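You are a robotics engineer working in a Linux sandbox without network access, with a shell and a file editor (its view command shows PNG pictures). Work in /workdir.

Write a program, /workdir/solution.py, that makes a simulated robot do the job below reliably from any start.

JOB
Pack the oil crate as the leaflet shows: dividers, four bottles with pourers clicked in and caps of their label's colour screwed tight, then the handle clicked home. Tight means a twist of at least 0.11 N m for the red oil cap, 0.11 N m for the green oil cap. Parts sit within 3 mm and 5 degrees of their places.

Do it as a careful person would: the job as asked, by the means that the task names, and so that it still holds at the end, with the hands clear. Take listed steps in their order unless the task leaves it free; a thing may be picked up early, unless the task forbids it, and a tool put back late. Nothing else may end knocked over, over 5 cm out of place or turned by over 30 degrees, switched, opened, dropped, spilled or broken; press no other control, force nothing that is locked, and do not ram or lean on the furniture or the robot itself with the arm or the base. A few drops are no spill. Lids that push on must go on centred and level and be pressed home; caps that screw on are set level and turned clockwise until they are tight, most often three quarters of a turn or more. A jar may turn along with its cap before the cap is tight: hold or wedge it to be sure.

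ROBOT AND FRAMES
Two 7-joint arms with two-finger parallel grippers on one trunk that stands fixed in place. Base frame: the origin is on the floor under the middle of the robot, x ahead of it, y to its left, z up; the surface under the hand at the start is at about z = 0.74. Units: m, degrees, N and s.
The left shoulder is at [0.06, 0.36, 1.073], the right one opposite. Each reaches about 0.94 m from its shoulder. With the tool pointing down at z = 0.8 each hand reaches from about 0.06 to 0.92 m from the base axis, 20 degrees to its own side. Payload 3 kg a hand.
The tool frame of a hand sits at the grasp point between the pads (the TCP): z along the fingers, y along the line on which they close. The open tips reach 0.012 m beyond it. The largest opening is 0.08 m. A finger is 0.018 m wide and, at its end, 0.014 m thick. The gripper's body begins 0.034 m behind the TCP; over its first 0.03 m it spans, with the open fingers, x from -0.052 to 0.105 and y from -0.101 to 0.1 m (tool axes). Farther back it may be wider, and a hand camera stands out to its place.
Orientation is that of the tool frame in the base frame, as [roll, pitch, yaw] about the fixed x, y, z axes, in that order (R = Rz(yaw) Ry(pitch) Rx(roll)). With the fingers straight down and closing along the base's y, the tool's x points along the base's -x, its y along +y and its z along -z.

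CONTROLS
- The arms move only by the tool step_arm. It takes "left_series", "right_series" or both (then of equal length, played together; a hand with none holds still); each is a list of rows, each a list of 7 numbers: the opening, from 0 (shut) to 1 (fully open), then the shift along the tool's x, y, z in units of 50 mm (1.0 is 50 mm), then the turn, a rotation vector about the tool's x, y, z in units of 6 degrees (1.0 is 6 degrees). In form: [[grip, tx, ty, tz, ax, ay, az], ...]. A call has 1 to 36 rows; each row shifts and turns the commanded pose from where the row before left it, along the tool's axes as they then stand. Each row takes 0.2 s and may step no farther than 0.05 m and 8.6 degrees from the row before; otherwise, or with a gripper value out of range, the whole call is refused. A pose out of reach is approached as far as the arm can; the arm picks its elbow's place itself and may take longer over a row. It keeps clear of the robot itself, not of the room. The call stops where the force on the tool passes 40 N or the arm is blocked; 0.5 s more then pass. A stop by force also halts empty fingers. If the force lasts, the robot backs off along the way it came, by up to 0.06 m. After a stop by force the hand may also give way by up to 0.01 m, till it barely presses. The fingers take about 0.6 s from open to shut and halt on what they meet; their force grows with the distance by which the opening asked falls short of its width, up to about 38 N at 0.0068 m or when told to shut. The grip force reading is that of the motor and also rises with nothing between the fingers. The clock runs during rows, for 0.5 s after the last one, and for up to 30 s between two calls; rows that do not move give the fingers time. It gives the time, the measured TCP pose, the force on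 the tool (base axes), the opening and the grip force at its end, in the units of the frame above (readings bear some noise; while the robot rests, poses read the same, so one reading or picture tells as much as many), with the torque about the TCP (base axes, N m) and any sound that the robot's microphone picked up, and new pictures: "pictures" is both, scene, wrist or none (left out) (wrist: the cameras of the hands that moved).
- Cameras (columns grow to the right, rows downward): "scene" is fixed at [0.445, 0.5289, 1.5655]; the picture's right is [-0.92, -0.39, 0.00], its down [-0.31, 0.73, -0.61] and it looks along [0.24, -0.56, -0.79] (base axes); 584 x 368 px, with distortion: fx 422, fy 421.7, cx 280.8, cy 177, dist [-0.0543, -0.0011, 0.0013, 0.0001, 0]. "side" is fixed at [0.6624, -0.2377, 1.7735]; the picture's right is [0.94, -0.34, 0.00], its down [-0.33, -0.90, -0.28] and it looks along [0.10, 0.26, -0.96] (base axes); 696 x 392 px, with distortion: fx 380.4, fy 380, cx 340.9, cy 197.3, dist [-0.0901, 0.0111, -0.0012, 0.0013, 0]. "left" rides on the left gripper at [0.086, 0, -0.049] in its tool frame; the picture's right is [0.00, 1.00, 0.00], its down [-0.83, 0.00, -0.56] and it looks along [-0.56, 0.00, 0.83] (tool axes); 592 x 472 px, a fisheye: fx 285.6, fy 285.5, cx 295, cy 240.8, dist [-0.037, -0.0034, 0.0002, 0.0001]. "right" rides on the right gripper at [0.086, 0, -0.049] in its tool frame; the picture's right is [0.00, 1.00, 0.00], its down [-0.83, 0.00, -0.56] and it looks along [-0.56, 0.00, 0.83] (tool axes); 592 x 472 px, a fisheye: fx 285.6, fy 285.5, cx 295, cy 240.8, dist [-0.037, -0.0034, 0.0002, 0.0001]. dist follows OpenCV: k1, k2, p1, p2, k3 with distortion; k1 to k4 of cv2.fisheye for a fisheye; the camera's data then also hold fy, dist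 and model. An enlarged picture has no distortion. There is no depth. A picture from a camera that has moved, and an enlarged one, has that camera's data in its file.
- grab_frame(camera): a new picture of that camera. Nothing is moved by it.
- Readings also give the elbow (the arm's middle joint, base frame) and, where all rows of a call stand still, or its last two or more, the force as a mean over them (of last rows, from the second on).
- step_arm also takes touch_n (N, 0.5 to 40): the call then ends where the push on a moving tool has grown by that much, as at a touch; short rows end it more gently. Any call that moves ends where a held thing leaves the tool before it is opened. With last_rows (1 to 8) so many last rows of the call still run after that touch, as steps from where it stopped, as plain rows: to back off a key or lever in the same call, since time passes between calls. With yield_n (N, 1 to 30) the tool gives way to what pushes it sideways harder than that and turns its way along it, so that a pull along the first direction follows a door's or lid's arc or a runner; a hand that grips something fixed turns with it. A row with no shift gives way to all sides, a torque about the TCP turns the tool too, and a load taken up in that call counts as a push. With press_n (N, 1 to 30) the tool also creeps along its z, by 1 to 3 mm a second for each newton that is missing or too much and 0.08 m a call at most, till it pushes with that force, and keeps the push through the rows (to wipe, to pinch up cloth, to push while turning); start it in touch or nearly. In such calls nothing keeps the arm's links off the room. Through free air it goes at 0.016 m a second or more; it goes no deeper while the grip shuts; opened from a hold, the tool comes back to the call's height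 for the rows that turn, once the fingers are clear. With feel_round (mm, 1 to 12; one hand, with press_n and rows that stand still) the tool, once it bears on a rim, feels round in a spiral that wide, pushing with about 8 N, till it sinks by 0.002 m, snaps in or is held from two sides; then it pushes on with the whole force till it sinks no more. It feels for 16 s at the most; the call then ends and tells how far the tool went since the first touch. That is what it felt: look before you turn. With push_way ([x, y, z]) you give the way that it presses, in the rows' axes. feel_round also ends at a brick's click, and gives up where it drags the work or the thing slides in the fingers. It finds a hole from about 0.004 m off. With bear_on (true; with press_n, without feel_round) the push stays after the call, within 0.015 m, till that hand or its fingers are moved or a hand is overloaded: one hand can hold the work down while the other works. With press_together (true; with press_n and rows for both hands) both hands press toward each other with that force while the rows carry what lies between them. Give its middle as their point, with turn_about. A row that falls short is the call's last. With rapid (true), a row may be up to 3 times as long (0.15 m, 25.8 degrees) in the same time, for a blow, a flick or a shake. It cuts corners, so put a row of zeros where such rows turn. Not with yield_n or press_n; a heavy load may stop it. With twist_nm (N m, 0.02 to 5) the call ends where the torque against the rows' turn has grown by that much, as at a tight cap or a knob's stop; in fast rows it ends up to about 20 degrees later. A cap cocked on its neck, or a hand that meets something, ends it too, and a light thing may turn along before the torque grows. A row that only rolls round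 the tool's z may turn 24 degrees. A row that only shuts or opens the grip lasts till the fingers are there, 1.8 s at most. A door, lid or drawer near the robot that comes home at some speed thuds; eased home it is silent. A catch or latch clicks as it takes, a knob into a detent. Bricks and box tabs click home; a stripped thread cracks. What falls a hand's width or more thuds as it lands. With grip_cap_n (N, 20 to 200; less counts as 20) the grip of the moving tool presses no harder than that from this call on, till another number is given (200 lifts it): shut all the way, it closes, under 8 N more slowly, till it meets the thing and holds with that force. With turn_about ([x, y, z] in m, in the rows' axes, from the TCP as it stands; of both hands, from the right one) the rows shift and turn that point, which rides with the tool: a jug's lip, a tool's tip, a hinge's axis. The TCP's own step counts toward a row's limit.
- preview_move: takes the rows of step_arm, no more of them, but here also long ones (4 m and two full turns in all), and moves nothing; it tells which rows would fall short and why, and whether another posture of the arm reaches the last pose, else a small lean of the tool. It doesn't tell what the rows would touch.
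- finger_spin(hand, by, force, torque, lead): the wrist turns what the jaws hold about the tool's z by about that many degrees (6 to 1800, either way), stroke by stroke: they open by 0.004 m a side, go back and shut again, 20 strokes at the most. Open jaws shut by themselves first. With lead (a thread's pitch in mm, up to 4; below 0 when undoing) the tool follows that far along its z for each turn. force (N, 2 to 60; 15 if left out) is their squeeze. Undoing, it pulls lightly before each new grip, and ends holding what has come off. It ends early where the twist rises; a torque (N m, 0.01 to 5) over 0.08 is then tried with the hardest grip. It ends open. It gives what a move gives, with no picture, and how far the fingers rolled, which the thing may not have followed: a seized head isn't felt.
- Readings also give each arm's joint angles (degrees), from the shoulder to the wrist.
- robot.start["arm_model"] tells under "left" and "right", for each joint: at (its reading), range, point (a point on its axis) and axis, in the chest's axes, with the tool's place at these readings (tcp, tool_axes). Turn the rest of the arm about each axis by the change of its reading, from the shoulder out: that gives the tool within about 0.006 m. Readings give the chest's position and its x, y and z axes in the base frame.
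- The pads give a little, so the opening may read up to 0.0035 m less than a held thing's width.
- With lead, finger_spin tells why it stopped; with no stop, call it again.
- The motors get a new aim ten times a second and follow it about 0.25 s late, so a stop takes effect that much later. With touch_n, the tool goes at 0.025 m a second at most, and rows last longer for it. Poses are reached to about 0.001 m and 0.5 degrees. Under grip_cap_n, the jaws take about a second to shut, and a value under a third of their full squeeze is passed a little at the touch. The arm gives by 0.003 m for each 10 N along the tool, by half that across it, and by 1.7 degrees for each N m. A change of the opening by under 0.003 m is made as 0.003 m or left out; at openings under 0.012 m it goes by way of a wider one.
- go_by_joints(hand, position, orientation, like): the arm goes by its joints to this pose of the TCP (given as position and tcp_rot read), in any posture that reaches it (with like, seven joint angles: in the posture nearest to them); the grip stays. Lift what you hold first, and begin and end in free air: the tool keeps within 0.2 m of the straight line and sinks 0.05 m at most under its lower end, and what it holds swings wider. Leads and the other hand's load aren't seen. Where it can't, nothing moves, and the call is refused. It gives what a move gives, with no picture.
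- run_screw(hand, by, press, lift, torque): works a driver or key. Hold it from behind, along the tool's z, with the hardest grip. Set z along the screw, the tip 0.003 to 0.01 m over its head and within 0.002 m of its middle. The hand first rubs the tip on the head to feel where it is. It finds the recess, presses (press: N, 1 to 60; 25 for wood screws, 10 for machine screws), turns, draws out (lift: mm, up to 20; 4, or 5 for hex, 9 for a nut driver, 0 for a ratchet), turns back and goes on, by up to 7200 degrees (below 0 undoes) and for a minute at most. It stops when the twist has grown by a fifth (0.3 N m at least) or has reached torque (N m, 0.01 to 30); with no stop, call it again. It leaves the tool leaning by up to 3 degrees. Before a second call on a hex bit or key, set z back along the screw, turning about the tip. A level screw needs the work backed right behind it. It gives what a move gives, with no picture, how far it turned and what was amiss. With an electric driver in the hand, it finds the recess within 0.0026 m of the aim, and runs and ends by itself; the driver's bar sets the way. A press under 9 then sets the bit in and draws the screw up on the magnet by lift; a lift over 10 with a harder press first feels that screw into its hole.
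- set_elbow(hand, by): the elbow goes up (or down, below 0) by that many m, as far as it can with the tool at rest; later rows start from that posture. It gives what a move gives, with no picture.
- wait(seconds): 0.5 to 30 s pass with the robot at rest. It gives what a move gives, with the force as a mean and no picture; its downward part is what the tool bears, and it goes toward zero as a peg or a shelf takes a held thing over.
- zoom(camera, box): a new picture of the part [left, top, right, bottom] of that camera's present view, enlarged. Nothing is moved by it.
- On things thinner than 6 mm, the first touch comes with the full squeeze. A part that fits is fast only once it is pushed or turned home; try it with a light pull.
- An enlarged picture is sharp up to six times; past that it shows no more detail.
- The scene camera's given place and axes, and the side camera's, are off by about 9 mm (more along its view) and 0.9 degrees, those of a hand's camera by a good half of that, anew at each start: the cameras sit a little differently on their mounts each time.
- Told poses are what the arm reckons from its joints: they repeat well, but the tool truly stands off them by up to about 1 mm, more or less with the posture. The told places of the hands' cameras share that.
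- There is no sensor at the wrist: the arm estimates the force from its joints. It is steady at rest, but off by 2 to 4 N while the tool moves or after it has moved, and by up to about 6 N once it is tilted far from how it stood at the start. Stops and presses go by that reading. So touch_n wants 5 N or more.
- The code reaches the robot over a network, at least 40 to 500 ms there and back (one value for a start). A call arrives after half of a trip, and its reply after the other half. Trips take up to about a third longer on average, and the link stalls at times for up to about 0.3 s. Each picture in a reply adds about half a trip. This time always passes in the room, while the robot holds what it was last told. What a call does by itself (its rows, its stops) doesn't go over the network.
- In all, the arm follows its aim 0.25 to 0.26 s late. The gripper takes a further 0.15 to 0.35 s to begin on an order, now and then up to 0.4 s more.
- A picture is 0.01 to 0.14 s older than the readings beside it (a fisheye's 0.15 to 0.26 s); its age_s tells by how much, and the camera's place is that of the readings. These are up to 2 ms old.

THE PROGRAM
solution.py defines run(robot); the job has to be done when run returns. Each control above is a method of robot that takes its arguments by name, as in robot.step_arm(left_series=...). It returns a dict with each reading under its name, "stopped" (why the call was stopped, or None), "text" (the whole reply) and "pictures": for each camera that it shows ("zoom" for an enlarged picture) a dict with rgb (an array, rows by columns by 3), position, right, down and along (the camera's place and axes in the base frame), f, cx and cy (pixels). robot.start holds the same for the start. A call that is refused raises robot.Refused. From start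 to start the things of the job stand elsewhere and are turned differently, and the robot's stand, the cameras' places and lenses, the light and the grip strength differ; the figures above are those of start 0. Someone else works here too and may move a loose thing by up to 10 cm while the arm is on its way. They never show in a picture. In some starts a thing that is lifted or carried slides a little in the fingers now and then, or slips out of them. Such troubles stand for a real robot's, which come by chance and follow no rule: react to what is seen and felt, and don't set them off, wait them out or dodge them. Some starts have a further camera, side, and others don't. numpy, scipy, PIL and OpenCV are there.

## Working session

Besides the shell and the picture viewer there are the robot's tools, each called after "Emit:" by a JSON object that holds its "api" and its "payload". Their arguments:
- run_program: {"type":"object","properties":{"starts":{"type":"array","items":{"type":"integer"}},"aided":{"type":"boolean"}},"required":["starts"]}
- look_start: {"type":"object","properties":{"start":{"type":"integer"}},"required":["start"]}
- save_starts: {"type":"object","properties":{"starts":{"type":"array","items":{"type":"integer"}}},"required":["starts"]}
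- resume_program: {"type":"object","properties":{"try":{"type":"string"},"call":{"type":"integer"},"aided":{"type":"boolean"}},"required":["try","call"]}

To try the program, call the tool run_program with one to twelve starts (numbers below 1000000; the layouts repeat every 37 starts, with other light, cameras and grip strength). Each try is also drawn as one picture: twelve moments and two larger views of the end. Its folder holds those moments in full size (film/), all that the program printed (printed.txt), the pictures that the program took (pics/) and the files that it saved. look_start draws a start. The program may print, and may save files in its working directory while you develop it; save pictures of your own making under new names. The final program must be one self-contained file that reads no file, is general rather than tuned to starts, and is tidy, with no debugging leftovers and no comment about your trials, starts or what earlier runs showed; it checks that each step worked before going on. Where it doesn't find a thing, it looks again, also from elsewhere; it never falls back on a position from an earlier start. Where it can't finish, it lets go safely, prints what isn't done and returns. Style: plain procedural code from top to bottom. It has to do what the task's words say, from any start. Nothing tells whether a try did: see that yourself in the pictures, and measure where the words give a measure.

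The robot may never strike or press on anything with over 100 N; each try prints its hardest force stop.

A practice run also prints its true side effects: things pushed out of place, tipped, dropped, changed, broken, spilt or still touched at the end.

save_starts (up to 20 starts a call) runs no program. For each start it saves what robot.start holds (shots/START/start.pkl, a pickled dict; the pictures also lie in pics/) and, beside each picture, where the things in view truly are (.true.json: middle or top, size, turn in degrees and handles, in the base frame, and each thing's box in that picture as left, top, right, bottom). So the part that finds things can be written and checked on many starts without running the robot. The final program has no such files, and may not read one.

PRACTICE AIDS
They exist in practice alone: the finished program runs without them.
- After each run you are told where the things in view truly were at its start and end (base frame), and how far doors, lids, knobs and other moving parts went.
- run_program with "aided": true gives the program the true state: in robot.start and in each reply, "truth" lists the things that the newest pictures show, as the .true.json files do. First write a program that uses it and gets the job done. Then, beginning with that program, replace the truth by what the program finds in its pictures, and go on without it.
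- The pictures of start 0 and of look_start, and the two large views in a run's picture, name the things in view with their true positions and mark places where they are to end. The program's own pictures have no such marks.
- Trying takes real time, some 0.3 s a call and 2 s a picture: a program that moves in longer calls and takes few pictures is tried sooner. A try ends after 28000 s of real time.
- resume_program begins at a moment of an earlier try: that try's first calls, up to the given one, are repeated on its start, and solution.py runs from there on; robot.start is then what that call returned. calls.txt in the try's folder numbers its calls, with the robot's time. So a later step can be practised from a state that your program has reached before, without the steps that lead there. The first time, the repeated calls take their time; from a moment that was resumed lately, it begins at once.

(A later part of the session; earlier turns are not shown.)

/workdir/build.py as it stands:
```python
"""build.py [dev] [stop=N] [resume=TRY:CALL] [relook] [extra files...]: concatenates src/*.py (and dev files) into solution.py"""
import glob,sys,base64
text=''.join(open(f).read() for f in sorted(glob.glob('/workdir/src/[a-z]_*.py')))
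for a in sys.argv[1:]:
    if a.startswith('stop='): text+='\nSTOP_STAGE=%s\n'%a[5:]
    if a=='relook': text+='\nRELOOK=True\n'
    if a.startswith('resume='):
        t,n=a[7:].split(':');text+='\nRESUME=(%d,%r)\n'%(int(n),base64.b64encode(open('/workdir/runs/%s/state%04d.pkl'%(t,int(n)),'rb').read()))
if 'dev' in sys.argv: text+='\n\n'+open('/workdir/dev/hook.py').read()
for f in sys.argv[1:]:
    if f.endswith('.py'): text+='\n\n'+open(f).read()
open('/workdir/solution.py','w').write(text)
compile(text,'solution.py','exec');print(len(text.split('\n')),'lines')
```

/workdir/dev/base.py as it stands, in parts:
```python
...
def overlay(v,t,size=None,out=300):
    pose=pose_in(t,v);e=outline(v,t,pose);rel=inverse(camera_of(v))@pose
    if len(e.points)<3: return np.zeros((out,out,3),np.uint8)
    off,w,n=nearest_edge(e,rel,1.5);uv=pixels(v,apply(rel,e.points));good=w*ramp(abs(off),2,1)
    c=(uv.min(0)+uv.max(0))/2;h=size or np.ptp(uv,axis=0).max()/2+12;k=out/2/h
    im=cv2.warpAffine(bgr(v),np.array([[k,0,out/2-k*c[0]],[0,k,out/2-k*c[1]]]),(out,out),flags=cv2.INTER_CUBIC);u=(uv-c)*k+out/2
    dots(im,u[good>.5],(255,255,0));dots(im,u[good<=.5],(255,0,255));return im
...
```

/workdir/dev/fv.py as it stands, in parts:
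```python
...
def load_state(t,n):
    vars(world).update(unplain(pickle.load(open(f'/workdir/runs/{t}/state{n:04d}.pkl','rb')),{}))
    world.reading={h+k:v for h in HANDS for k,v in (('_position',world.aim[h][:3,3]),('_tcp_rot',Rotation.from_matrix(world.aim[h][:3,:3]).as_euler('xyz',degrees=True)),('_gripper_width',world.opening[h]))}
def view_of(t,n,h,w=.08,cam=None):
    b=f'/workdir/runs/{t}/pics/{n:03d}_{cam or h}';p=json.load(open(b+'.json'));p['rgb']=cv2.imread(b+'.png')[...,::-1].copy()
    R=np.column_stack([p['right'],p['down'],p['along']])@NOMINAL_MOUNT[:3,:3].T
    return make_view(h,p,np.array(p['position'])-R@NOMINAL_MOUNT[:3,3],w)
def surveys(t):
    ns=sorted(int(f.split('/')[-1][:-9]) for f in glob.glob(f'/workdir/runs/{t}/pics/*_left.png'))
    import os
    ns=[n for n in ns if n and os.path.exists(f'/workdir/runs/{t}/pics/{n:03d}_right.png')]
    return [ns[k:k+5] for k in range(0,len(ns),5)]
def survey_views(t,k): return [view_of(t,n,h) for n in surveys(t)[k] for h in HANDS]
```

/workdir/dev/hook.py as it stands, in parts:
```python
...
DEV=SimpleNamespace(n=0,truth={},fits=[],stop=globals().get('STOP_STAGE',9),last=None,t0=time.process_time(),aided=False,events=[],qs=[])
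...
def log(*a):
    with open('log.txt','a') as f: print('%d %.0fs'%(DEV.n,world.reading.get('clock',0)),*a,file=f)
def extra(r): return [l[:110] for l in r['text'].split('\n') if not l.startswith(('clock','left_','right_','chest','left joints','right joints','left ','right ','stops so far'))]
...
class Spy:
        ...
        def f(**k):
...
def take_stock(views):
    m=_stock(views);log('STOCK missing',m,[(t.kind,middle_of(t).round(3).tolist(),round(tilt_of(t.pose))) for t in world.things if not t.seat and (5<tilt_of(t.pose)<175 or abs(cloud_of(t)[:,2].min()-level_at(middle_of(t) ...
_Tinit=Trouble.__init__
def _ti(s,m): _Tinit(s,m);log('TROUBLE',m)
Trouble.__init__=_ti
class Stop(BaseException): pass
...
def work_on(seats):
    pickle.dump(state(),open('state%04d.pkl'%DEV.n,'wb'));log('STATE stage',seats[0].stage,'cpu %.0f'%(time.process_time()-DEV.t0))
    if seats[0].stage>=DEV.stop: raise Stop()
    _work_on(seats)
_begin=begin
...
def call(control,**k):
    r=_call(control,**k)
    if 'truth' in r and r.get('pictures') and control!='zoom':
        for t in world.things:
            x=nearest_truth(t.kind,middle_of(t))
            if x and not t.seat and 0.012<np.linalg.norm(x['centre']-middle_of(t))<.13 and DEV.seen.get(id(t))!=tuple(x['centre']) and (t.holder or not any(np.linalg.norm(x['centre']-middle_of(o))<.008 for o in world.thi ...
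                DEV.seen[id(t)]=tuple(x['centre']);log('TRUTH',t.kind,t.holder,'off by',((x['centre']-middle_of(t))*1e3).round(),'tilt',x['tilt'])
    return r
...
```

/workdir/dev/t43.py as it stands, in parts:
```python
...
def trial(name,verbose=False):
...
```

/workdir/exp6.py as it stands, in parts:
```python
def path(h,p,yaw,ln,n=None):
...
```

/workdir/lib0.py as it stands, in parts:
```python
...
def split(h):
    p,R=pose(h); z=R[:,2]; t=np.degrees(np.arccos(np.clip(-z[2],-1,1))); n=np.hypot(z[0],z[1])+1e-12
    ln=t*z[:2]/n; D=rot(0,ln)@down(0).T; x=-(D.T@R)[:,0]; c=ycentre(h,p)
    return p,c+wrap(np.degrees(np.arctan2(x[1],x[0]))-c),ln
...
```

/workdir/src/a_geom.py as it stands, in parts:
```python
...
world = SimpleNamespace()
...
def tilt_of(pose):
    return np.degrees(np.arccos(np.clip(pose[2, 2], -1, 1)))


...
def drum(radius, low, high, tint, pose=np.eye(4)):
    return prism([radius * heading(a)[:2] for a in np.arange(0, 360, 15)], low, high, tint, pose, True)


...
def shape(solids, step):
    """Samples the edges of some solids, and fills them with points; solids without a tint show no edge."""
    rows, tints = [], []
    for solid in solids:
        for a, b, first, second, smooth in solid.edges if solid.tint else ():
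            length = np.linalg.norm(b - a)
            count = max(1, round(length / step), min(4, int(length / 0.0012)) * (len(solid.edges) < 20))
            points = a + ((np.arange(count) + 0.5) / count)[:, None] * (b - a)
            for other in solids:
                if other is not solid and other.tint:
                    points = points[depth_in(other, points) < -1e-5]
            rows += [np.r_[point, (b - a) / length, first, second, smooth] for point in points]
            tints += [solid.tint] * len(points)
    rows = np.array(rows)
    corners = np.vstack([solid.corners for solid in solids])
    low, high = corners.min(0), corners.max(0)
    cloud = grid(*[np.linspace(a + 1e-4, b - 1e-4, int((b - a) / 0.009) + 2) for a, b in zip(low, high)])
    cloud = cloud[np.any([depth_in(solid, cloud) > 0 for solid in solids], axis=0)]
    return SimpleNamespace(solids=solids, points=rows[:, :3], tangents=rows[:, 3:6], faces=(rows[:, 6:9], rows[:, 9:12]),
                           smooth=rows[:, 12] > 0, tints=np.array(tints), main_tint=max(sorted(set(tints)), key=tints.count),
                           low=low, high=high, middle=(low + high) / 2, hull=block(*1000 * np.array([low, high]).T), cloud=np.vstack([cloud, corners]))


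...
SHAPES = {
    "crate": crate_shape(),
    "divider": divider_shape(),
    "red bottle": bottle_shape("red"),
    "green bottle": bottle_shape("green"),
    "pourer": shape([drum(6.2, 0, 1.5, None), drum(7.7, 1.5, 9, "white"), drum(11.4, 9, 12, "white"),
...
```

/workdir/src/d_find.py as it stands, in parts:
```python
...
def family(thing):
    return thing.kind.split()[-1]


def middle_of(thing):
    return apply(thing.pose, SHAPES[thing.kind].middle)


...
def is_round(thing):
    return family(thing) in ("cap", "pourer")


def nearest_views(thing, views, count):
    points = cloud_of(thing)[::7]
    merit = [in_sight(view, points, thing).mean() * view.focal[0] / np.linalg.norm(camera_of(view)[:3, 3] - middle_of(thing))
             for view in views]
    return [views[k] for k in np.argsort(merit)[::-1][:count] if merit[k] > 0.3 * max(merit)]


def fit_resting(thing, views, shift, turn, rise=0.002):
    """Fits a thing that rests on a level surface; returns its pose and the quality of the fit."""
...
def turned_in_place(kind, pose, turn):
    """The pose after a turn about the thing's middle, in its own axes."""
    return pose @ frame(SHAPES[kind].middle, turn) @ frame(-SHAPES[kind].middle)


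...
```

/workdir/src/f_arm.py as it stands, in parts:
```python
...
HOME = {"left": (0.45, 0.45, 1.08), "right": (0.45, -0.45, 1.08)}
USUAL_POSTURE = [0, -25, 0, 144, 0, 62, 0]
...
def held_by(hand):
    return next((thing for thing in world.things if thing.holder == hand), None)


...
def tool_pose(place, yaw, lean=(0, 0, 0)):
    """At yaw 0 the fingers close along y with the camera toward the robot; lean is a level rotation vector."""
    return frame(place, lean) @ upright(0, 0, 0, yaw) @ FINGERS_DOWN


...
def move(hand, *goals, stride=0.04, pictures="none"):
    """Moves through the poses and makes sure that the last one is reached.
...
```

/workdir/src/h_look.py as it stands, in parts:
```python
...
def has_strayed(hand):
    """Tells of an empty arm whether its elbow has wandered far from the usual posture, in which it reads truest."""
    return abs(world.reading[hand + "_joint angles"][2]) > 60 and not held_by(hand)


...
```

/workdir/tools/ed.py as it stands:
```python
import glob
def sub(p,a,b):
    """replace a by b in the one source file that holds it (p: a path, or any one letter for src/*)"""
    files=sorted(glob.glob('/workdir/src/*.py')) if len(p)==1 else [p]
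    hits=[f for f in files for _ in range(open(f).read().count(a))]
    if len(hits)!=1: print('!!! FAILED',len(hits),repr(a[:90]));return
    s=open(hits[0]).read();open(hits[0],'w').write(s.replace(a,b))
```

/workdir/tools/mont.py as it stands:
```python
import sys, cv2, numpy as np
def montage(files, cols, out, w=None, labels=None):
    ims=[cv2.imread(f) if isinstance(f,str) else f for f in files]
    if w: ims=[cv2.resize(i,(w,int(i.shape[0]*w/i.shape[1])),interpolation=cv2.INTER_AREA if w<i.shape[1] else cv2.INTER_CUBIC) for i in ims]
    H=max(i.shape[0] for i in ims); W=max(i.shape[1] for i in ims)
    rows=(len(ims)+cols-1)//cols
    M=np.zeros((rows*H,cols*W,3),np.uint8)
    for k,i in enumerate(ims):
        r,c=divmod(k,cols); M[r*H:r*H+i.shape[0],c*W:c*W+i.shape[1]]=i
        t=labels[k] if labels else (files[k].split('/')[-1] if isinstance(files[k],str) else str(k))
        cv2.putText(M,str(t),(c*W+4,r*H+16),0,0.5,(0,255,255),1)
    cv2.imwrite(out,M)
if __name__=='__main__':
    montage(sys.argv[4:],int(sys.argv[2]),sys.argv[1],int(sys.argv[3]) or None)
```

Emit:
{"api": "resume_program", "payload": {"try": "046_start64", "call": 245, "aided": true}}

```text
start 64: the program ran to its end; ended at 745 s after 74 calls; force stops 0; side effects: none; picture: runs/047_start64/film.png
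truly, at the start (base frame, m): oil gift crate middle [0.666, -0.093, 0.773], turned -179.0 degrees; slotted divider middle [0.695, 0.185, 0.773], turned -90.0 degrees; slotted divider middle [0.74, 0.185, 0.773], turned -90.0 degrees; sesame oil bottle middle [0.644, 0.264, 0.809], turned -151.0 degrees; sesame oil bottle middle [0.633, -0.385, 0.809], turned 72.0 degrees; perilla oil bottle middle [0.641, 0.095, 0.809], turned -132.0 degrees; perilla oil bottle middle [0.618, -0.259, 0.809], turned -124.0 degrees; oil pourer middle [0.637, 0.348, 0.75], turned -1.0 degrees; red oil cap middle [0.498, 0.149, 0.76], turned -138.0 degrees; oil pourer middle [0.51, -0.353, 0.756], turned -3.0 degrees; red oil cap middle [0.514, -0.099, 0.755], turned -106.0 degrees; oil pourer middle [0.547, 0.095, 0.756], turned -116.0 degrees; green oil cap middle [0.576, 0.244, 0.76], turned 175.0 degrees; oil pourer middle [0.553, -0.286, 0.756], turned 115.0 degrees; green oil cap middle [0.49, -0.443, 0.76], turned 115.0 degrees; crate handle middle [0.726, -0.358, 0.825], turned -95.0 degrees
truly, at the end (base frame, m): oil gift crate middle [0.647, -0.074, 0.773], turned 180.0 degrees; slotted divider middle [0.647, -0.074, 0.776], turned 0.0 degrees; slotted divider middle [0.648, -0.074, 0.776], turned -90.0 degrees; sesame oil bottle middle [0.674, -0.047, 0.812], turned -180.0 degrees; sesame oil bottle middle [0.622, -0.048, 0.812], turned -180.0 degrees; perilla oil bottle middle [0.62, -0.101, 0.812], turned 180.0 degrees; perilla oil bottle middle [0.674, -0.101, 0.812], turned 180.0 degrees; oil pourer middle [0.674, -0.047, 0.879], turned -108.0 degrees; red oil cap middle [0.498, 0.149, 0.76], turned -138.0 degrees; oil pourer middle [0.62, -0.101, 0.879], turned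 41.0 degrees; red oil cap middle [0.514, -0.099, 0.755], turned -106.0 degrees; oil pourer middle [0.622, -0.048, 0.879], turned -115.0 degrees; green oil cap middle [0.576, 0.244, 0.76], turned 175.0 degrees; oil pourer middle [0.674, -0.101, 0.879], turned 110.0 degrees; green oil cap middle [0.49, -0.443, 0.76], turned 115.0 degrees; crate handle middle [0.726, -0.358, 0.825], turned -95.0 degrees
Trouble: the pourer slipped out of the left hand.
Trouble: the pourer slipped out of the left hand.
VERDICT 16 5
```

```bash
cd /workdir; cut -c1-190 runs/047_start64/log.txt | head -50; python build.py dev resume=046_start67:221 relook stop=4
```

```text
244 561s   locate pourer False q 0.06 n 442 moved [0. 0. 0.] err [-35.5 312.7   0.5] yaw 0.0 tilt 0.0/113
244 561s STOCK missing [] [('pourer', [0.621, 0.042, 0.751], 112)]
246 580s     r go_by_joints {'hand': 'right', 'position': [0.45, -0.45, 1.08], 'orientation': [180, 0, 180], 'like': [0, -25, 0, 144, 0, 62, 0]} [0.4498, -0.45, 1.0799] [-179.7, -0.1, -179.8
248 589s INSPECT pourer [0.622, 0.043, 0.751] q 0.73 err [-0.2 -0.3 -0.3] yaw 0.0 tilt 112.0/113
248 589s STATE stage 3 cpu 10
249 589s TAKE left pourer [0.623, 0.043, 0.755] yaw -90 lean 8 -> table [0.641, 0.118, 0.76] yaw -50 lean 8 cost 3.6
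251 596s   locate pourer True q 0.50 n 119 moved [ 0.1 -0.1  0. ] err [-0.1 -0.3 -0.2] yaw 0.0 tilt 112.0/113
253 600s     l  {'touch_n': 8} [0.6232, 0.0425, 0.7554] [179.8, 8.0, 89.6] F [1.5, -0.4, -0.4] w 0.0401 []
254 601s   width 0.0242 J l [25.2, 43.9, 3.8, 105.5, 9.7, 27.1, -71.0]
256 604s     l  {} [0.6359, 0.098, 0.8198] [-179.9, 7.9, 119.0] F [0.4, -0.8, 0.1] w 0.0 ['stopped in row 7 (left hand): the held thing left the tool']
256 604s TROUBLE the pourer slipped out of the left hand
264 630s STOCK missing [] [('pourer', [0.664, 0.121, 0.756], 64)]
267 652s INSPECT pourer [0.664, 0.122, 0.756] q 0.72 err [ 0.4 -0.2 -0.3] yaw 0.0 tilt 112.0/113
267 652s STATE stage 3 cpu 20
268 652s TAKE left pourer [0.664, 0.123, 0.762] yaw -68 lean 24 -> table [0.671, 0.373, 0.757] yaw 20 lean 20 cost 12.4
270 657s   locate pourer True q 0.71 n 112 moved [-0.4 -0.2  0. ] err [ 0.4 -0.3 -0.2] yaw 0.0 tilt 112.0/113
272 661s     l  {'touch_n': 8} [0.6642, 0.1231, 0.7618] [179.9, 24.0, 109.7] F [0.1, 1.8, 0.5] w 0.037 []
273 662s   width 0.0211 J l [4.7, 43.9, 17.1, 110.6, 31.6, 14.6, -84.3]
275 665s     l  {} [0.6648, 0.1528, 0.8014] [-173.4, 20.6, 121.5] F [1.4, -0.8, -0.2] w 0.0 ['stopped in row 4 (left hand): the held thing left the tool']
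275 665s TROUBLE the pourer slipped out of the left hand
283 691s STOCK missing [] []
283 691s STATE stage 3 cpu 24
283 691s TAKE left pourer [0.681, 0.074, 0.772] yaw -60 lean 0 -> seat [0.674, -0.047, 0.894] yaw -59 lean 0 cost 0.7
285 706s     r go_by_joints {'hand': 'right', 'position': [0.45, -0.45, 1.08], 'orientation': [180, 0, 180], 'like': [0, -25, 0, 144, 0, 62, 0]} [0.4497, -0.4498, 1.0802] [179.9, 0.0, -180.0
287 712s   locate pourer True q 0.85 n 110 moved [1.1 0.6 0.2] err [ 0.9 -0.1  0.7] yaw 0.0 tilt 0.0/0
291 718s     l  {'touch_n': 8} [0.6819, 0.0745, 0.7716] [179.9, 0.0, 120.0] F [1.4, -1.5, 0.5] w 0.0276 []
292 719s   width 0.0115 J l [17.7, 48.2, 7.8, 92.8, -9.2, 39.6, -29.9]
294 723s   locate crate True q 0.76 n 196 moved [ 0.2  0.  -1. ] err [-0.   0.2 -1. ] yaw 0.1 tilt 0.0/0
295 725s   locate crate True q 0.78 n 186 moved [ 0.  -0.4  0.2] err [-0.  -0.2 -0.8] yaw 0.0 tilt 0.0/0
296 725s   grip pourer True q 0.78 n 170 change [-0.3  0.1 -0.4] [0.  2.1 0. ] err [ 0.5 -0.8  0.6] yaw 0.0 tilt 2.3/0
296 725s   locate red bottle True q 0.51 n 282 moved [ 0.4 -1.4  0. ] err [ 0.6 -0.4 -0.7] yaw 0.0 tilt 0.0/0
298 729s     l  {'touch_n': 8} [0.6752, -0.049, 0.9049] [179.9, 2.1, 121.1] F [-0.2, -0.7, -0.5] w 0.0115 []
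301 733s     l  {'touch_n': 6} [0.675, -0.0487, 0.8948] [179.9, 2.1, 121.1] F [0.1, -0.9, -0.7] w 0.0115 ['stopped in row 4 (left hand): TOUCH']
301 733s   EASE pourer True h 1.5 J l [25.8, 44.4, 10.2, 79.8, -7.6, 54.6, -21.6] wiggles []
302 736s     l  {'press_n': 30} [0.6762, -0.0509, 0.8929] [179.7, 2.8, 120.9] F [-5.8, 3.0, 27.9] w 0.0118 ['heard: snap']
307 742s   locate crate True q 0.77 n 189 moved [ 0.7 -0.1 -0.1] err [ 0.6 -0.3 -0.9] yaw -0.1 tilt 0.0/0
307 742s   locate pourer True q 0.80 n 204 moved [-0.6  0.9  0.4] err [ 0.7 -0.7  0.1] yaw 0.0 tilt 0.0/0
307 742s   HOME pourer True [-0.6  0.9  0. ] ([0.647, -0.074], 180.0)
307 742s STATE stage 4 cpu 25
311 742s VERDICT 16 ['red cap OUT', 'red cap OUT', 'green cap OUT', 'green cap OUT', 'handle OUT']
2468 lines
```

Emit:
{"api": "resume_program", "payload": {"try": "046_start67", "call": 221, "aided": true}}

```text
start 67: the program ran to its end; ended at 686 s after 79 calls; force stops 0; side effects: none; picture: runs/048_start67/film.png
truly, at the start (base frame, m): oil gift crate middle [0.749, -0.041, 0.773], turned 123.0 degrees; slotted divider middle [0.849, 0.213, 0.773], turned -91.0 degrees; slotted divider middle [0.894, 0.212, 0.773], turned -91.0 degrees; sesame oil bottle middle [0.757, 0.309, 0.809], turned 20.0 degrees; sesame oil bottle middle [0.77, -0.325, 0.809], turned -90.0 degrees; perilla oil bottle middle [0.742, 0.221, 0.809], turned 10.0 degrees; perilla oil bottle middle [0.783, -0.241, 0.809], turned 27.0 degrees; oil pourer middle [0.606, 0.092, 0.751], turned 119.0 degrees; red oil cap middle [0.699, 0.148, 0.76], turned 18.0 degrees; oil pourer middle [0.677, -0.301, 0.756], turned -155.0 degrees; red oil cap middle [0.67, -0.19, 0.76], turned -90.0 degrees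; oil pourer middle [0.673, 0.215, 0.756], turned -126.0 degrees; green oil cap middle [0.665, 0.283, 0.76], turned -48.0 degrees; oil pourer middle [0.666, -0.249, 0.756], turned 42.0 degrees; green oil cap middle [0.598, -0.384, 0.755], turned 177.0 degrees; crate handle middle [0.88, -0.275, 0.825], turned -90.0 degrees
truly, at the end (base frame, m): oil gift crate middle [0.691, -0.014, 0.773], turned 93.0 degrees; slotted divider middle [0.692, -0.014, 0.776], turned -87.0 degrees; slotted divider middle [0.691, -0.014, 0.776], turned 3.0 degrees; sesame oil bottle middle [0.664, 0.012, 0.812], turned 93.0 degrees; sesame oil bottle middle [0.667, -0.042, 0.812], turned -87.0 degrees; perilla oil bottle middle [0.719, -0.04, 0.812], turned -87.0 degrees; perilla oil bottle middle [0.717, 0.013, 0.812], turned 93.0 degrees; oil pourer middle [0.667, -0.042, 0.879], turned 79.0 degrees; red oil cap middle [0.662, 0.148, 0.76], turned 18.0 degrees; oil pourer middle [0.717, 0.013, 0.879], turned -157.0 degrees; red oil cap middle [0.67, -0.19, 0.76], turned -90.0 degrees; oil pourer middle [0.664, 0.012, 0.879], turned -142.0 degrees; green oil cap middle [0.627, 0.285, 0.76], turned -49.0 degrees; oil pourer middle [0.719, -0.039, 0.879], turned 61.0 degrees; green oil cap middle [0.598, -0.384, 0.755], turned 177.0 degrees; crate handle middle [0.88, -0.275, 0.825], turned -90.0 degrees
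VERDICT 16 5
```

```bash
cd /workdir; grep -v "crate\|{'" runs/048_start67/log.txt | cut -c1-190 | head -24; ls runs/047_start64/pics | grep png | tr '\n' ' '
```

```text
228 550s STOCK missing [] []
228 550s STATE stage 3 cpu 2
228 550s TAKE right pourer [0.666, -0.25, 0.772] yaw 30 lean 0 -> seat [0.718, -0.04, 0.894] yaw 46 lean 0 cost 0.6
233 573s   locate pourer True q 0.86 n 109 moved [0.9 1.6 0.1] err [1.1 0.8 0.7] yaw 0.0 tilt 0.0/0
236 579s   width 0.0115 J r [8.1, 39.0, 2.3, 110.5, -2.6, 30.5, -17.9]
240 586s   grip pourer True q 0.76 n 168 change [ 0.4 -0.1 -1. ] [-0.5  0.7 -0. ] err [0.8 1.1 1.5] yaw 0.0 tilt 0.8/1
240 586s   locate green bottle True q 0.56 n 260 moved [-0.6  0.8  0. ] err [1.2 0.6 0.9] yaw -0.6 tilt 0.0/0
245 594s   EASE pourer True h 0.7 J r [19.4, 44.1, 8.9, 79.8, -7.6, 55.7, -17.5] wiggles []
251 602s   locate pourer True q 0.85 n 202 moved [ 0.3 -0.1 -1.2] err [ 0.6  0.4 -0.1] yaw 0.0 tilt 0.0/0
251 602s   HOME pourer True [ 0.3 -0.1  0. ] ([0.691, -0.013], 93.0)
251 602s STATE stage 3 cpu 4
253 610s TAKE left pourer [0.598, 0.014, 0.758] yaw -0 lean 24 -> table [0.618, 0.204, 0.763] yaw 0 lean 24 cost 6.6
255 616s   locate pourer True q 0.80 n 116 moved [0.6 1.2 0.3] err [ 0.7 -0.2  0.8] yaw 0.0 tilt 0.0/0
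261 624s   width 0.0209 J l [-86.6, -71.9, 123.0, 108.5, 85.8, 30.3, -10.5]
264 629s   grip pourer True q 0.54 n 130 wide 0.62 change [ 0.6  0.  -0.8] [ 0.1 -0.1  0. ] err [-0.4 -0.1  0.5] yaw 0.0 tilt 0.1/0
269 638s   locate pourer True q 0.89 n 116 moved [ 0.6 -0.6  0.2] err [-0.3 -0.   0.8] yaw 0.0 tilt 0.0/0
269 638s STATE stage 3 cpu 8
269 638s TAKE left pourer [0.622, 0.203, 0.772] yaw 0 lean 0 -> seat [0.667, -0.042, 0.895] yaw -42 lean 0 cost 0.1
272 647s   locate pourer True q 0.85 n 110 moved [0.2 0.2 0.1] err [-0.2  0.1  0.9] yaw 0.0 tilt 0.0/0
278 656s   width 0.0115 J l [-108.1, -60.1, 122.0, 112.9, 68.8, 51.9, -24.8]
282 663s   grip pourer True q 0.78 n 172 change [-0.4  0.1 -0.2] [0.1 1.6 0. ] err [-0.3 -0.3  0.4] yaw 0.0 tilt 1.4/0
282 663s   locate red bottle True q 0.64 n 264 moved [ 1.7 -0.9  0. ] err [ 0.  -0.9 -0.6] yaw 0.2 tilt 0.0/0
290 674s   EASE pourer True h 1.5 J l [-106.9, -60.5, 121.3, 79.8, 53.3, 67.8, -32.6] wiggles []
296 683s   locate pourer True q 0.83 n 204 moved [-0.4  1.  -0.1] err [-0.2 -0.3 -0. ] yaw 0.0 tilt 0.0/0
286_left.png 289_left.png 289_right.png 290_left.png 290_right.png 292_left.png 292_right.png 293_left.png 293_right.png 294_left.png 294_right.png 298_left.png 299_left.png 301_left.png 302_zoom.png 307_left.png 311_left.png 311_right.png 313_left.png 313_right.png 314_left.png 314_right.png 315_left.png 315_right.png 316_left.png 316_right.png 318_left.png 320_left.png 322_left.png 323_zoom.png 328_left.png 332_left.png 332_right.png 333_left.png 333_right.png 334_left.png 334_right.png 336_left.png 336_right.png 337_left.png 337_right.png 340_left.png 341_zoom.png 349_left.png 350_left.png 351_zoom.png 361_left.png 362_zoom.png 363_scene.png 364_side.png 365_left.png 366_right.png 
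```

```bash
cd /workdir; grep -n "go_by\| J " runs/048_start67/log.txt | cut -c1-150; sed -n 270,330p runs/048_start67/calls.txt | awk '{printf "%s:%s:%s ", $1,$2,$4}'; python - <<'E'
import sys;sys.path.insert(0,'tools')
import cv2,numpy as np
ims=[cv2.resize(cv2.imread('runs/047_start64/pics/%s.png'%n),(480,480) if 'zoom' in n else (602,480)) for n in ('302_zoom','307_left','323_zoom')]
cv2.imwrite('view/a.png',np.hstack(ims))
E
```

```text
4:231 569s     r go_by_joints {'hand': 'right', 'position': [0.45, -0.45, 1.08], 'orientation': [180, 0, 180], 'like': [0, -25, 0, 144, 0, 62, 0]} [0.
7:236 579s   width 0.0115 J r [8.1, 39.0, 2.3, 110.5, -2.6, 30.5, -17.9]
14:245 594s   EASE pourer True h 0.7 J r [19.4, 44.1, 8.9, 79.8, -7.6, 55.7, -17.5] wiggles []
23:261 624s   width 0.0209 J l [-86.6, -71.9, 123.0, 108.5, 85.8, 30.3, -10.5]
31:278 656s   width 0.0115 J l [-108.1, -60.1, 122.0, 112.9, 68.8, 51.9, -24.8]
38:290 674s   EASE pourer True h 1.5 J l [-106.9, -60.5, 121.3, 79.8, 53.3, 67.8, -32.6] wiggles []
270:642.7:step_arm 271:647.2:step_arm 272:647.7:zoom 273:649.0:step_arm 274:650.0:step_arm 275:651.0:step_arm 276:652.0:step_arm 277:654.5:step_arm 278:655.9:step_arm 279:657.2:step_arm 280:660.8:step_arm 281:662.9:step_arm 282:663.6:zoom 283:665.0:step_arm 284:666.0:step_arm 285:667.1:step_arm 286:668.1:step_arm 287:669.9:step_arm 288:671.4:step_arm 289:672.4:step_arm 290:673.9:step_arm 291:676.7:step_arm 292:679.0:step_arm 293:680.5:step_arm 294:681.5:step_arm 295:682.8:step_arm 296:683.3:zoom 297:684.0:grab_frame 298:684.5:grab_frame 299:685.0:grab_frame 300:685.5:grab_frame 
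```

View /workdir/view/a.png

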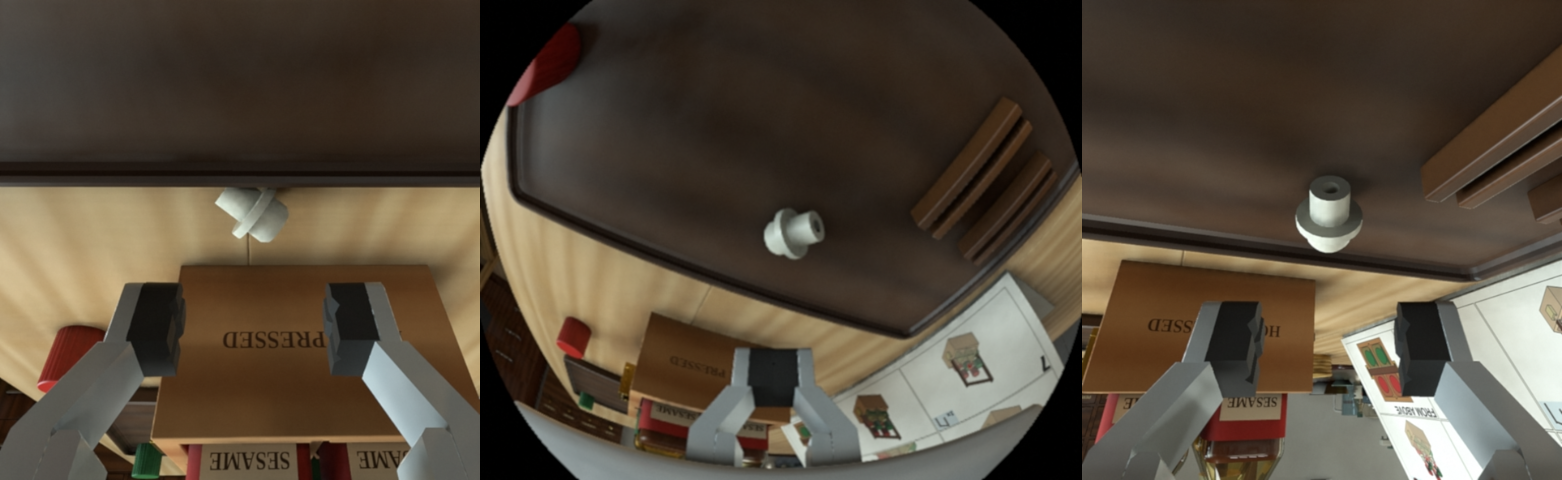

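```bash
cd /workdir; cat > dev/x11.py <<'E'
def run(robot):
    robot=Spy(robot);_begin(robot);h='left'
    def J(): return world.reading[h+'_joint angles'],world.reading[h+'_position'],world.reading[h+'_elbow']
    print(J())
    def go(pos,ori,like):
        try: call('go_by_joints',hand=h,position=list(pos),orientation=ori,like=like);print('ok',J());return True
        except robot.Refused as e: print('refused',pos,like,str(e)[:330])
    if go(HOME[h],[180,0,180],USUAL_POSTURE): return
    for by in (0.1,0.1,0.1):
        try: r=call('set_elbow',hand=h,by=by);print('elbow',J(),extra(r))
        except robot.Refused as e: print('refused',str(e)[:200])
    if go(HOME[h],[180,0,180],USUAL_POSTURE): return
    for pos in ((0.45,0.45,1.25),(0.3,0.4,1.15),(0.6,0.36,1.2)):
        move(h,tool_pose(pos,0));print(J())
        if go(pos,[180,0,180],USUAL_POSTURE): return
E
python build.py dev dev/x11.py
```

```text
2479 lines
```

Emit:
{"api": "resume_program", "payload": {"try": "048_start67", "call": 270}}

```text
start 67: the program ran to its end; ended at 646 s after 1 calls; force stops 0; side effects: none; picture: runs/049_start67/film.png
truly, at the start (base frame, m): oil gift crate middle [0.749, -0.041, 0.773], turned 123.0 degrees; slotted divider middle [0.849, 0.213, 0.773], turned -91.0 degrees; slotted divider middle [0.894, 0.212, 0.773], turned -91.0 degrees; sesame oil bottle middle [0.757, 0.309, 0.809], turned 20.0 degrees; sesame oil bottle middle [0.77, -0.325, 0.809], turned -90.0 degrees; perilla oil bottle middle [0.742, 0.221, 0.809], turned 10.0 degrees; perilla oil bottle middle [0.783, -0.241, 0.809], turned 27.0 degrees; oil pourer middle [0.606, 0.092, 0.751], turned 119.0 degrees; red oil cap middle [0.699, 0.148, 0.76], turned 18.0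 degrees; oil pourer middle [0.677, -0.301, 0.756], turned -155.0 degrees; red oil cap middle [0.67, -0.19, 0.76], turned -90.0 degrees; oil pourer middle [0.673, 0.215, 0.756], turned -126.0 degrees; green oil cap middle [0.665, 0.283, 0.76], turned -48.0 degrees; oil pourer middle [0.666, -0.249, 0.756], turned 42.0 degrees; green oil cap middle [0.598, -0.384, 0.755], turned 177.0 degrees; crate handle middle [0.88, -0.275, 0.825], turned -90.0 degrees
truly, at the end (base frame, m): oil gift crate middle [0.691, -0.013, 0.773], turned 93.0 degrees; slotted divider middle [0.691, -0.014, 0.776], turned -87.0 degrees; slotted divider middle [0.691, -0.014, 0.776], turned 3.0 degrees; sesame oil bottle middle [0.664, 0.012, 0.812], turned 93.0 degrees; sesame oil bottle middle [0.667, -0.042, 0.812], turned -87.0 degrees; perilla oil bottle middle [0.719, -0.039, 0.812], turned -87.0 degrees; perilla oil bottle middle [0.717, 0.013, 0.812], turned 93.0 degrees; oil pourer middle [0.622, 0.203, 0.756], turned 121.0 degrees; red oil cap middle [0.662, 0.148, 0.76], turned 18.0 degrees; oil pourer middle [0.717, 0.013, 0.879], turned -157.0 degrees; red oil cap middle [0.67, -0.19, 0.76], turned -90.0 degrees; oil pourer middle [0.664, 0.012, 0.879], turned -142.0 degrees; green oil cap middle [0.627, 0.285, 0.76], turned -49.0 degrees; oil pourer middle [0.719, -0.039, 0.879], turned 60.0 degrees; green oil cap middle [0.598, -0.384, 0.755], turned 177.0 degrees; crate handle middle [0.88, -0.275, 0.825], turned -90.0 degrees
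([-74.6, -45.9, 52.8, 141.5, 36.4, 74.2, -43.5], [0.4504, 0.4491, 1.0803], [0.0722, 0.1569, 1.3291])
ok ([-5.2, -26.5, -7.2, 144.0, -3.7, 62.3, -9.8], [0.4502, 0.4501, 1.0802], [-0.0079, 0.364, 1.3919])
```

```bash
cd /workdir; PYTHONPATH=tools python - <<'E'
from ed import sub
sub('h','''def has_strayed(hand):''','''def has_strayed(hand, limit=60):''')
sub('h','''[2]) > 60 and not held_by(hand)''','''[2]) > limit and not held_by(hand)''')
sub('h','''    if has_strayed(hand):
        with suppress''','''    if has_strayed(hand, 25):
        with suppress''')
E
python build.py dev resume=046_start71:309 relook
```

```text
2466 lines
```

Emit:
{"api": "resume_program", "payload": {"try": "046_start71", "call": 317, "aided": true}}

```text
start 71: the program ran to its end; ended at 2114 s after 678 calls; force stops 0; side effects: none; picture: runs/050_start71/film.png
truly, at the start (base frame, m): oil gift crate middle [0.772, -0.06, 0.773], turned 128.0 degrees; slotted divider middle [0.797, 0.202, 0.773], turned -89.0 degrees; slotted divider middle [0.842, 0.203, 0.773], turned -89.0 degrees; sesame oil bottle middle [0.724, 0.277, 0.809], turned -133.0 degrees; sesame oil bottle middle [0.705, -0.366, 0.809], turned 152.0 degrees; perilla oil bottle middle [0.69, 0.158, 0.809], turned -83.0 degrees; perilla oil bottle middle [0.747, -0.272, 0.809], turned 29.0 degrees; oil pourer middle [0.664, 0.306, 0.756], turned -105.0 degrees; red oil cap middle [0.628, 0.127, 0.76], turned 126.0 degrees; oil pourer middle [0.627, -0.308, 0.756], turned -33.0 degrees; red oil cap middle [0.623, -0.146, 0.755], turned -62.0 degrees; oil pourer middle [0.553, 0.116, 0.751], turned 64.0 degrees; green oil cap middle [0.605, 0.261, 0.76], turned -6.0 degrees; oil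 pourer middle [0.672, -0.289, 0.756], turned 0.0 degrees; green oil cap middle [0.553, -0.386, 0.755], turned 89.0 degrees; crate handle middle [0.83, -0.325, 0.825], turned -90.0 degrees
truly, at the end (base frame, m): oil gift crate middle [0.676, -0.031, 0.773], turned 127.0 degrees; slotted divider middle [0.677, -0.031, 0.776], turned -53.0 degrees; slotted divider middle [0.676, -0.031, 0.776], turned -143.0 degrees; sesame oil bottle middle [0.671, -0.069, 0.812], turned 130.0 degrees; sesame oil bottle middle [0.639, -0.027, 0.812], turned 127.0 degrees; perilla oil bottle middle [0.681, 0.005, 0.812], turned -53.0 degrees; perilla oil bottle middle [0.715, -0.037, 0.812], turned 127.0 degrees; red oil cap middle [0.671, -0.069, 0.879], turned 60.0 degrees; red oil cap middle [0.623, -0.146, 0.755], turned -62.0 degrees; oil pourer middle [0.639, -0.027, 0.879], turned 101.0 degrees; green oil cap middle [0.681, 0.005, 0.879], turned -15.0 degrees; oil pourer middle [0.715, -0.037, 0.879], turned 7.0 degrees; green oil cap middle [0.539, -0.255, 0.755], turned 137.0 degrees; crate handle middle [0.83, -0.325, 0.825], turned -90.0 degrees
Trouble: the green cap won't go in.
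Trouble: the green cap won't go in.
Trouble: the green cap won't go in.
Trouble: the green cap won't go in.
Trouble: the green cap won't go in.
Trouble: the green cap won't go in.
Trouble: the green cap won't go in.
Trouble: the green cap won't go in.
Trouble: the green cap won't go in.
Trouble: the green cap won't go in.
Not done: green cap, red cap, handle.
VERDICT 16 ['red cap OUT', 'green cap OUT', 'handle OUT']
```

```bash
cd /workdir; cut -c1-170 runs/050_start71/log.txt | head -16; grep "STOCK\|locate green cap" runs/050_start71/log.txt | cut -c1-150 | head; cd dev; cat > t45.py <<'E'
from fv import *
t='050_start71';n=int(sorted(glob.glob(f'/workdir/runs/{t}/state*.pkl'))[0][-8:-4]);load_state(t,n);vs=survey_views(t,0);ims=[];lab=[]
for th in world.things:
    if th.kind=='green cap' and not th.seat:
        p0=th.pose
        for p in (p0,turned_in_place(th.kind,p0,(180,0,0))):
            th.pose=p;V=nearest_views(th,vs,4);th.pose,q=fit_resting(th,V,.008,0);print(tilt_of(th.pose),q,middle_of(th))
            for v in V: ims.append(overlay(v,th,None,260));lab.append('%.2f'%q)
montage(ims,4,'/workdir/view/a.png',None,lab)
E
OMP_NUM_THREADS=1 timeout 200 python t45.py
```

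```text
312 751s TRUTH green cap None off by [-22. 126.   0.] tilt 180
316 765s   locate green cap False q 0.14 n 284 moved [0. 0. 0.] err [  21.8 -126.    -0. ] yaw 0.0 tilt 0.0/180
316 765s STOCK missing [] []
319 786s INSPECT green cap [0.531, -0.261, 0.755] q 0.76 err [-0.  -0.5  0. ] yaw 0.0 tilt 0.0/180
319 786s STATE stage 4 cpu 7
319 786s TAKE right green cap [0.531, -0.261, 0.767] yaw 30 lean 0 -> seat [0.714, -0.036, 0.891] yaw 82 lean 0 cost 0.5
321 791s   locate green cap True q 0.57 n 66 moved [0.5 0.8 0.2] err [0.5 0.3 0.2] yaw 0.0 tilt 0.0/180
323 794s     r  {'touch_n': 8} [0.5314, -0.2602, 0.7673] [179.8, 0.1, -149.8] F [-1.2, -2.1, -0.2] w 0.0477 []
324 796s   width 0.0307 J r [-5.9, 26.8, 14.1, 138.1, -21.6, 16.9, -2.6]
326 801s   locate crate True q 0.78 n 218 moved [ 1.3 -1.2 -0.2] err [ 1.  -0.4 -0.2] yaw 0.3 tilt 0.0/0
327 803s   locate crate True q 0.76 n 217 moved [-0.5  0.1  0.4] err [ 0.5 -0.3  0.1] yaw 0.4 tilt 0.0/0
328 803s   grip green cap True q 0.54 n 120 wide 0.67 change [ 0.6 -0.1 -0.8] [-0.2 -2.   0. ] err [1.  0.3 0.9] yaw 0.0 tilt 2.2/180
328 803s   locate pourer True q 0.65 n 202 moved [-1.1 -1.4 -0. ] err [ 0.1 -0.1  0.7] yaw 0.0 tilt 0.0/0
330 807s     r  {'touch_n': 6} [0.7141, -0.0374, 0.9175] [-179.5, -1.9, -98.4] F [-1.5, -0.3, 2.7] w 0.0307 ['stopped in row 8 (right hand): TOUCH']
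330 807s   EASE green cap False h 27.0 J r [5.6, 45.9, 29.2, 78.3, -25.3, 62.8, -42.3] wiggles []
332 810s   locate crate True q 0.75 n 218 moved [ 0.1 -0.1 -0. ] err [ 0.6 -0.4  0.1] yaw 0.3 tilt 0.0/0
316 765s   locate green cap False q 0.14 n 284 moved [0. 0. 0.] err [  21.8 -126.    -0. ] yaw 0.0 tilt 0.0/180
316 765s STOCK missing [] []
321 791s   locate green cap True q 0.57 n 66 moved [0.5 0.8 0.2] err [0.5 0.3 0.2] yaw 0.0 tilt 0.0/180
382 896s   locate green cap False q 0.58 n 288 moved [0. 0. 0.] err [0.5 0.3 0.2] yaw 0.0 tilt 0.0/180
382 896s STOCK missing [] []
388 926s   locate green cap True q 0.56 n 66 moved [0.6 0.4 0.2] err [0.9 0.5 0.3] yaw 0.0 tilt 0.0/180
446 1028s   locate green cap False q 0.56 n 289 moved [0. 0. 0.] err [-0.1  0.5  0.3] yaw 0.0 tilt 0.0/180
446 1028s STOCK missing [] []
454 1063s   locate green cap True q 0.52 n 66 moved [0.4 1.  0.2] err [ 1.4 -0.1  0.2] yaw 0.0 tilt 0.0/180
511 1163s   locate green cap False q 0.55 n 289 moved [0. 0. 0.] err [-1.6 -0.1  0.2] yaw 0.0 tilt 0.0/180
0.0 0.5567237307062045 [ 0.53  -0.262  0.756]
180.0 0.6546012132623733 [ 0.53  -0.262  0.756]
```

View /workdir/view/a.png

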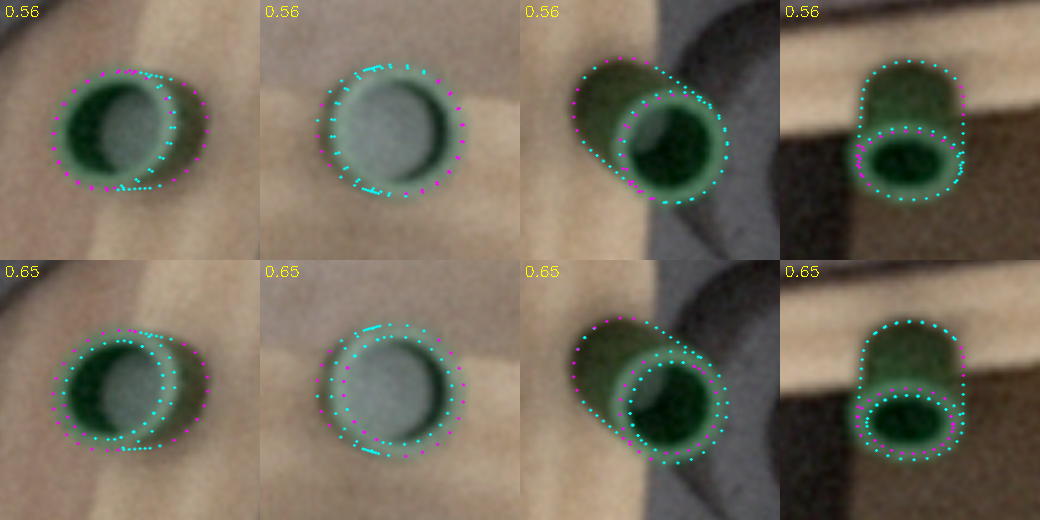

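```bash
cd /workdir/dev; export OMP_NUM_THREADS=1 OPENBLAS_NUM_THREADS=1; cat > t48.py <<'E'
from fv import *
import t43
class NoCache(dict):
    def __setitem__(s,k,v): s.clear();dict.__setitem__(s,k,v)
t43.V=NoCache()
def model(v):
    for c in ('red','green'):
        if v==0: S=[drum(16,0,29,c),drum(15.4,29,30,'any'),drum(13.1,-.04,-.02,'any')]
        if v==1: S=[drum(16,0,.5,'any'),drum(16,.5,29,c),drum(15.4,29,30,'any'),drum(13.1,-.04,-.02,'any')]
        if v==2: S=[drum(16,0,.5,'any'),drum(16,.5,29,c),drum(15.4,29,30,'any'),drum(12.6,-.04,-.02,'any')]
        SHAPES[c+' cap']=shape(S,.004)
def both(th,V,shift=.008):
    p0=th.pose;out=[]
    for p in (p0,turned_in_place(th.kind,p0,(180,0,0))):
        th.pose=p;out.append(fit_resting(th,V,shift,0)[1])
    th.pose=p0;return out
t='050_start71'
for v in (0,1,2):
    model(v);load_state(t,319);th=[x for x in world.things if x.kind=='green cap' and not x.seat][0]
    L=[both(th,nearest_views(th,survey_views(t,k),4)) for k in range(4)]
    ns=sorted(int(f.split('/')[-1][:3]) for f in glob.glob(f'/workdir/runs/{t}/pics/*_right.png'));ns=[n for n in ns if n>surveys(t)[0][-1]][:2]
    L.append(both(th,[view_of(t,n,'right') for n in ns]));print(v,'inverted',np.round(L,2).tolist())
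    U=[]
    for u in ('046_start62','046_start64','046_start68','042_start56','042_start52','042_start54'):
        n=sorted(glob.glob(f'/workdir/runs/{u}/state*.pkl'))[0][-8:-4];load_state(u,int(n));vs=survey_views(u,0)
        U+=[both(x,nearest_views(x,vs,4)) for x in world.things if family(x)=='cap']
    U=np.array(U);print('  upright',U.mean(0),'least margin',(U[:,0]-U[:,1]).min())
    if v<2: t43.trial('held')
E
timeout 500 python t48.py
```

```text
0 inverted [[0.56, 0.65], [0.6, 0.66], [0.56, 0.66], [0.55, 0.64], [0.77, 0.74]]
  upright [0.926 0.66 ] least margin 0.11812474648494531
held 99 
  mean [-0.35  0.08 -0.31 -0.23 -0.02 -0.    0.27 -0.26  0.78  0.18] 
  sd   [0.59 0.51 0.5  0.56 0.46 0.33 0.32 0.53 0.05 0.39] q [0.65 0.7  0.74]
1 inverted [[0.66, 0.68], [0.69, 0.67], [0.65, 0.66], [0.63, 0.66], [0.8, 0.75]]
  upright [0.94 0.67] least margin 0.1164551264277498
held 99 
  mean [-0.35  0.08 -0.29 -0.23 -0.02 -0.01  0.29 -0.24  0.79  0.12] 
  sd   [0.59 0.51 0.49 0.57 0.46 0.34 0.35 0.51 0.05 0.33] q [0.69 0.71 0.75]
2 inverted [[0.66, 0.72], [0.69, 0.73], [0.65, 0.71], [0.63, 0.71], [0.8, 0.92]]
  upright [0.94 0.65] least margin 0.13262600460639085
```

```bash
cd /workdir/dev; export OMP_NUM_THREADS=1 OPENBLAS_NUM_THREADS=1; sed -i "s/        if v==2: S=\(.*\)drum(12.6,/        if v>2: S=\1drum(v,/; s/for v in (0,1,2):/for v in (12.1,12.3,12.5):/" t48.py; timeout 500 python t48.py
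```

```text
12.1 inverted [[0.66, 0.76], [0.69, 0.79], [0.65, 0.78], [0.63, 0.75], [0.8, 0.86]]
  upright [0.942 0.634] least margin 0.14338924608551518
12.3 inverted [[0.66, 0.75], [0.69, 0.77], [0.65, 0.75], [0.63, 0.74], [0.8, 0.92]]
  upright [0.942 0.639] least margin 0.14359607316190948
12.5 inverted [[0.66, 0.72], [0.69, 0.75], [0.65, 0.72], [0.63, 0.72], [0.8, 0.92]]
  upright [0.942 0.644] least margin 0.13394738138661744
```

```bash
cd /workdir; PYTHONPATH=tools python - <<'E'
from ed import sub
sub('a','''    """The glossy top mirrors the room, and the rim of the mouth tells the lower end."""
    return shape([drum(16, 0, 29, colour), drum(15.4, 29, 30, "any"), drum(13.1, -0.04, -0.02, "any")], 0.004)''','''    """Its glossy ends mirror the room; the mouth tells the lower one."""
    return shape([drum(12.25, -0.04, -0.02, "any"), drum(16, 0, 0.5, "any"), drum(16, 0.5, 29, colour),
                  drum(15.4, 29, 30, "any")], 0.004)''')
E
cd dev; OMP_NUM_THREADS=1 python -c "
from base import *
for k in ('red cap','green cap'): print(SHAPES[k].main_tint,{t:(SHAPES[k].tints==t).sum() for t in set(SHAPES[k].tints)})"
```

```text
red {np.str_('red'): np.int64(192), np.str_('any'): np.int64(168)}
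green {np.str_('any'): np.int64(168), np.str_('green'): np.int64(192)}
```

```bash
cd /workdir; PYTHONPATH=tools python - <<'E'
from ed import sub
sub('a','''main_tint=max(sorted(set(tints)), key=tints.count),''','''main_tint=max(sorted(set(tints) - {"any"}), key=tints.count),''')
s=open('dev/hook.py').read()
s=s.replace("if not t.seat and (5<tilt_of(t.pose)<175 or","if not t.seat and (5<tilt_of(t.pose)<175+9*is_round(t) or")
s=s.replace("    if seats[0].stage>=DEV.stop: raise Stop()","    if seats[0].stage>=DEV.stop or DEV.troubles>=globals().get('MAXT',5): raise Stop()")
s=s.replace("def _ti(s,m): _Tinit(s,m);log('TROUBLE',m)","DEV.troubles=0\ndef _ti(s,m): _Tinit(s,m);log('TROUBLE',m);DEV.troubles+=1")
open('dev/hook.py','w').write(s)
E
python build.py dev resume=046_start71:309 relook
```

```text
2468 lines
```

Emit:
{"api": "resume_program", "payload": {"try": "046_start71", "call": 317, "aided": true}}

```text
start 71: the program ran to its end; ended at 1086 s after 111 calls; force stops 0; side effects: none; picture: runs/051_start71/film.png
truly, at the start (base frame, m): oil gift crate middle [0.772, -0.06, 0.773], turned 128.0 degrees; slotted divider middle [0.797, 0.202, 0.773], turned -89.0 degrees; slotted divider middle [0.842, 0.203, 0.773], turned -89.0 degrees; sesame oil bottle middle [0.724, 0.277, 0.809], turned -133.0 degrees; sesame oil bottle middle [0.705, -0.366, 0.809], turned 152.0 degrees; perilla oil bottle middle [0.69, 0.158, 0.809], turned -83.0 degrees; perilla oil bottle middle [0.747, -0.272, 0.809], turned 29.0 degrees; oil pourer middle [0.664, 0.306, 0.756], turned -105.0 degrees; red oil cap middle [0.628, 0.127, 0.76], turned 126.0 degrees; oil pourer middle [0.627, -0.308, 0.756], turned -33.0 degrees; red oil cap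 middle [0.623, -0.146, 0.755], turned -62.0 degrees; oil pourer middle [0.553, 0.116, 0.751], turned 64.0 degrees; green oil cap middle [0.605, 0.261, 0.76], turned -6.0 degrees; oil pourer middle [0.672, -0.289, 0.756], turned 0.0 degrees; green oil cap middle [0.553, -0.386, 0.755], turned 89.0 degrees; crate handle middle [0.83, -0.325, 0.825], turned -90.0 degrees
truly, at the end (base frame, m): oil gift crate middle [0.682, -0.034, 0.773], turned 132.0 degrees; slotted divider middle [0.682, -0.034, 0.776], turned -48.0 degrees; slotted divider middle [0.682, -0.034, 0.776], turned -138.0 degrees; sesame oil bottle middle [0.679, -0.072, 0.812], turned 132.0 degrees; sesame oil bottle middle [0.646, -0.032, 0.812], turned 132.0 degrees; perilla oil bottle middle [0.685, 0.003, 0.812], turned -49.0 degrees; perilla oil bottle middle [0.72, -0.036, 0.812], turned 133.0 degrees; red oil cap middle [0.679, -0.072, 0.879], turned 62.0 degrees; red oil cap middle [0.646, -0.032, 0.879], turned -50.0 degrees; green oil cap middle [0.685, 0.003, 0.879], turned -11.0 degrees; green oil cap middle [0.72, -0.036, 0.879], turned -176.0 degrees; crate handle middle [0.682, -0.034, 0.856], turned -48.0 degrees
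The crate is packed.
VERDICT 13 []
```

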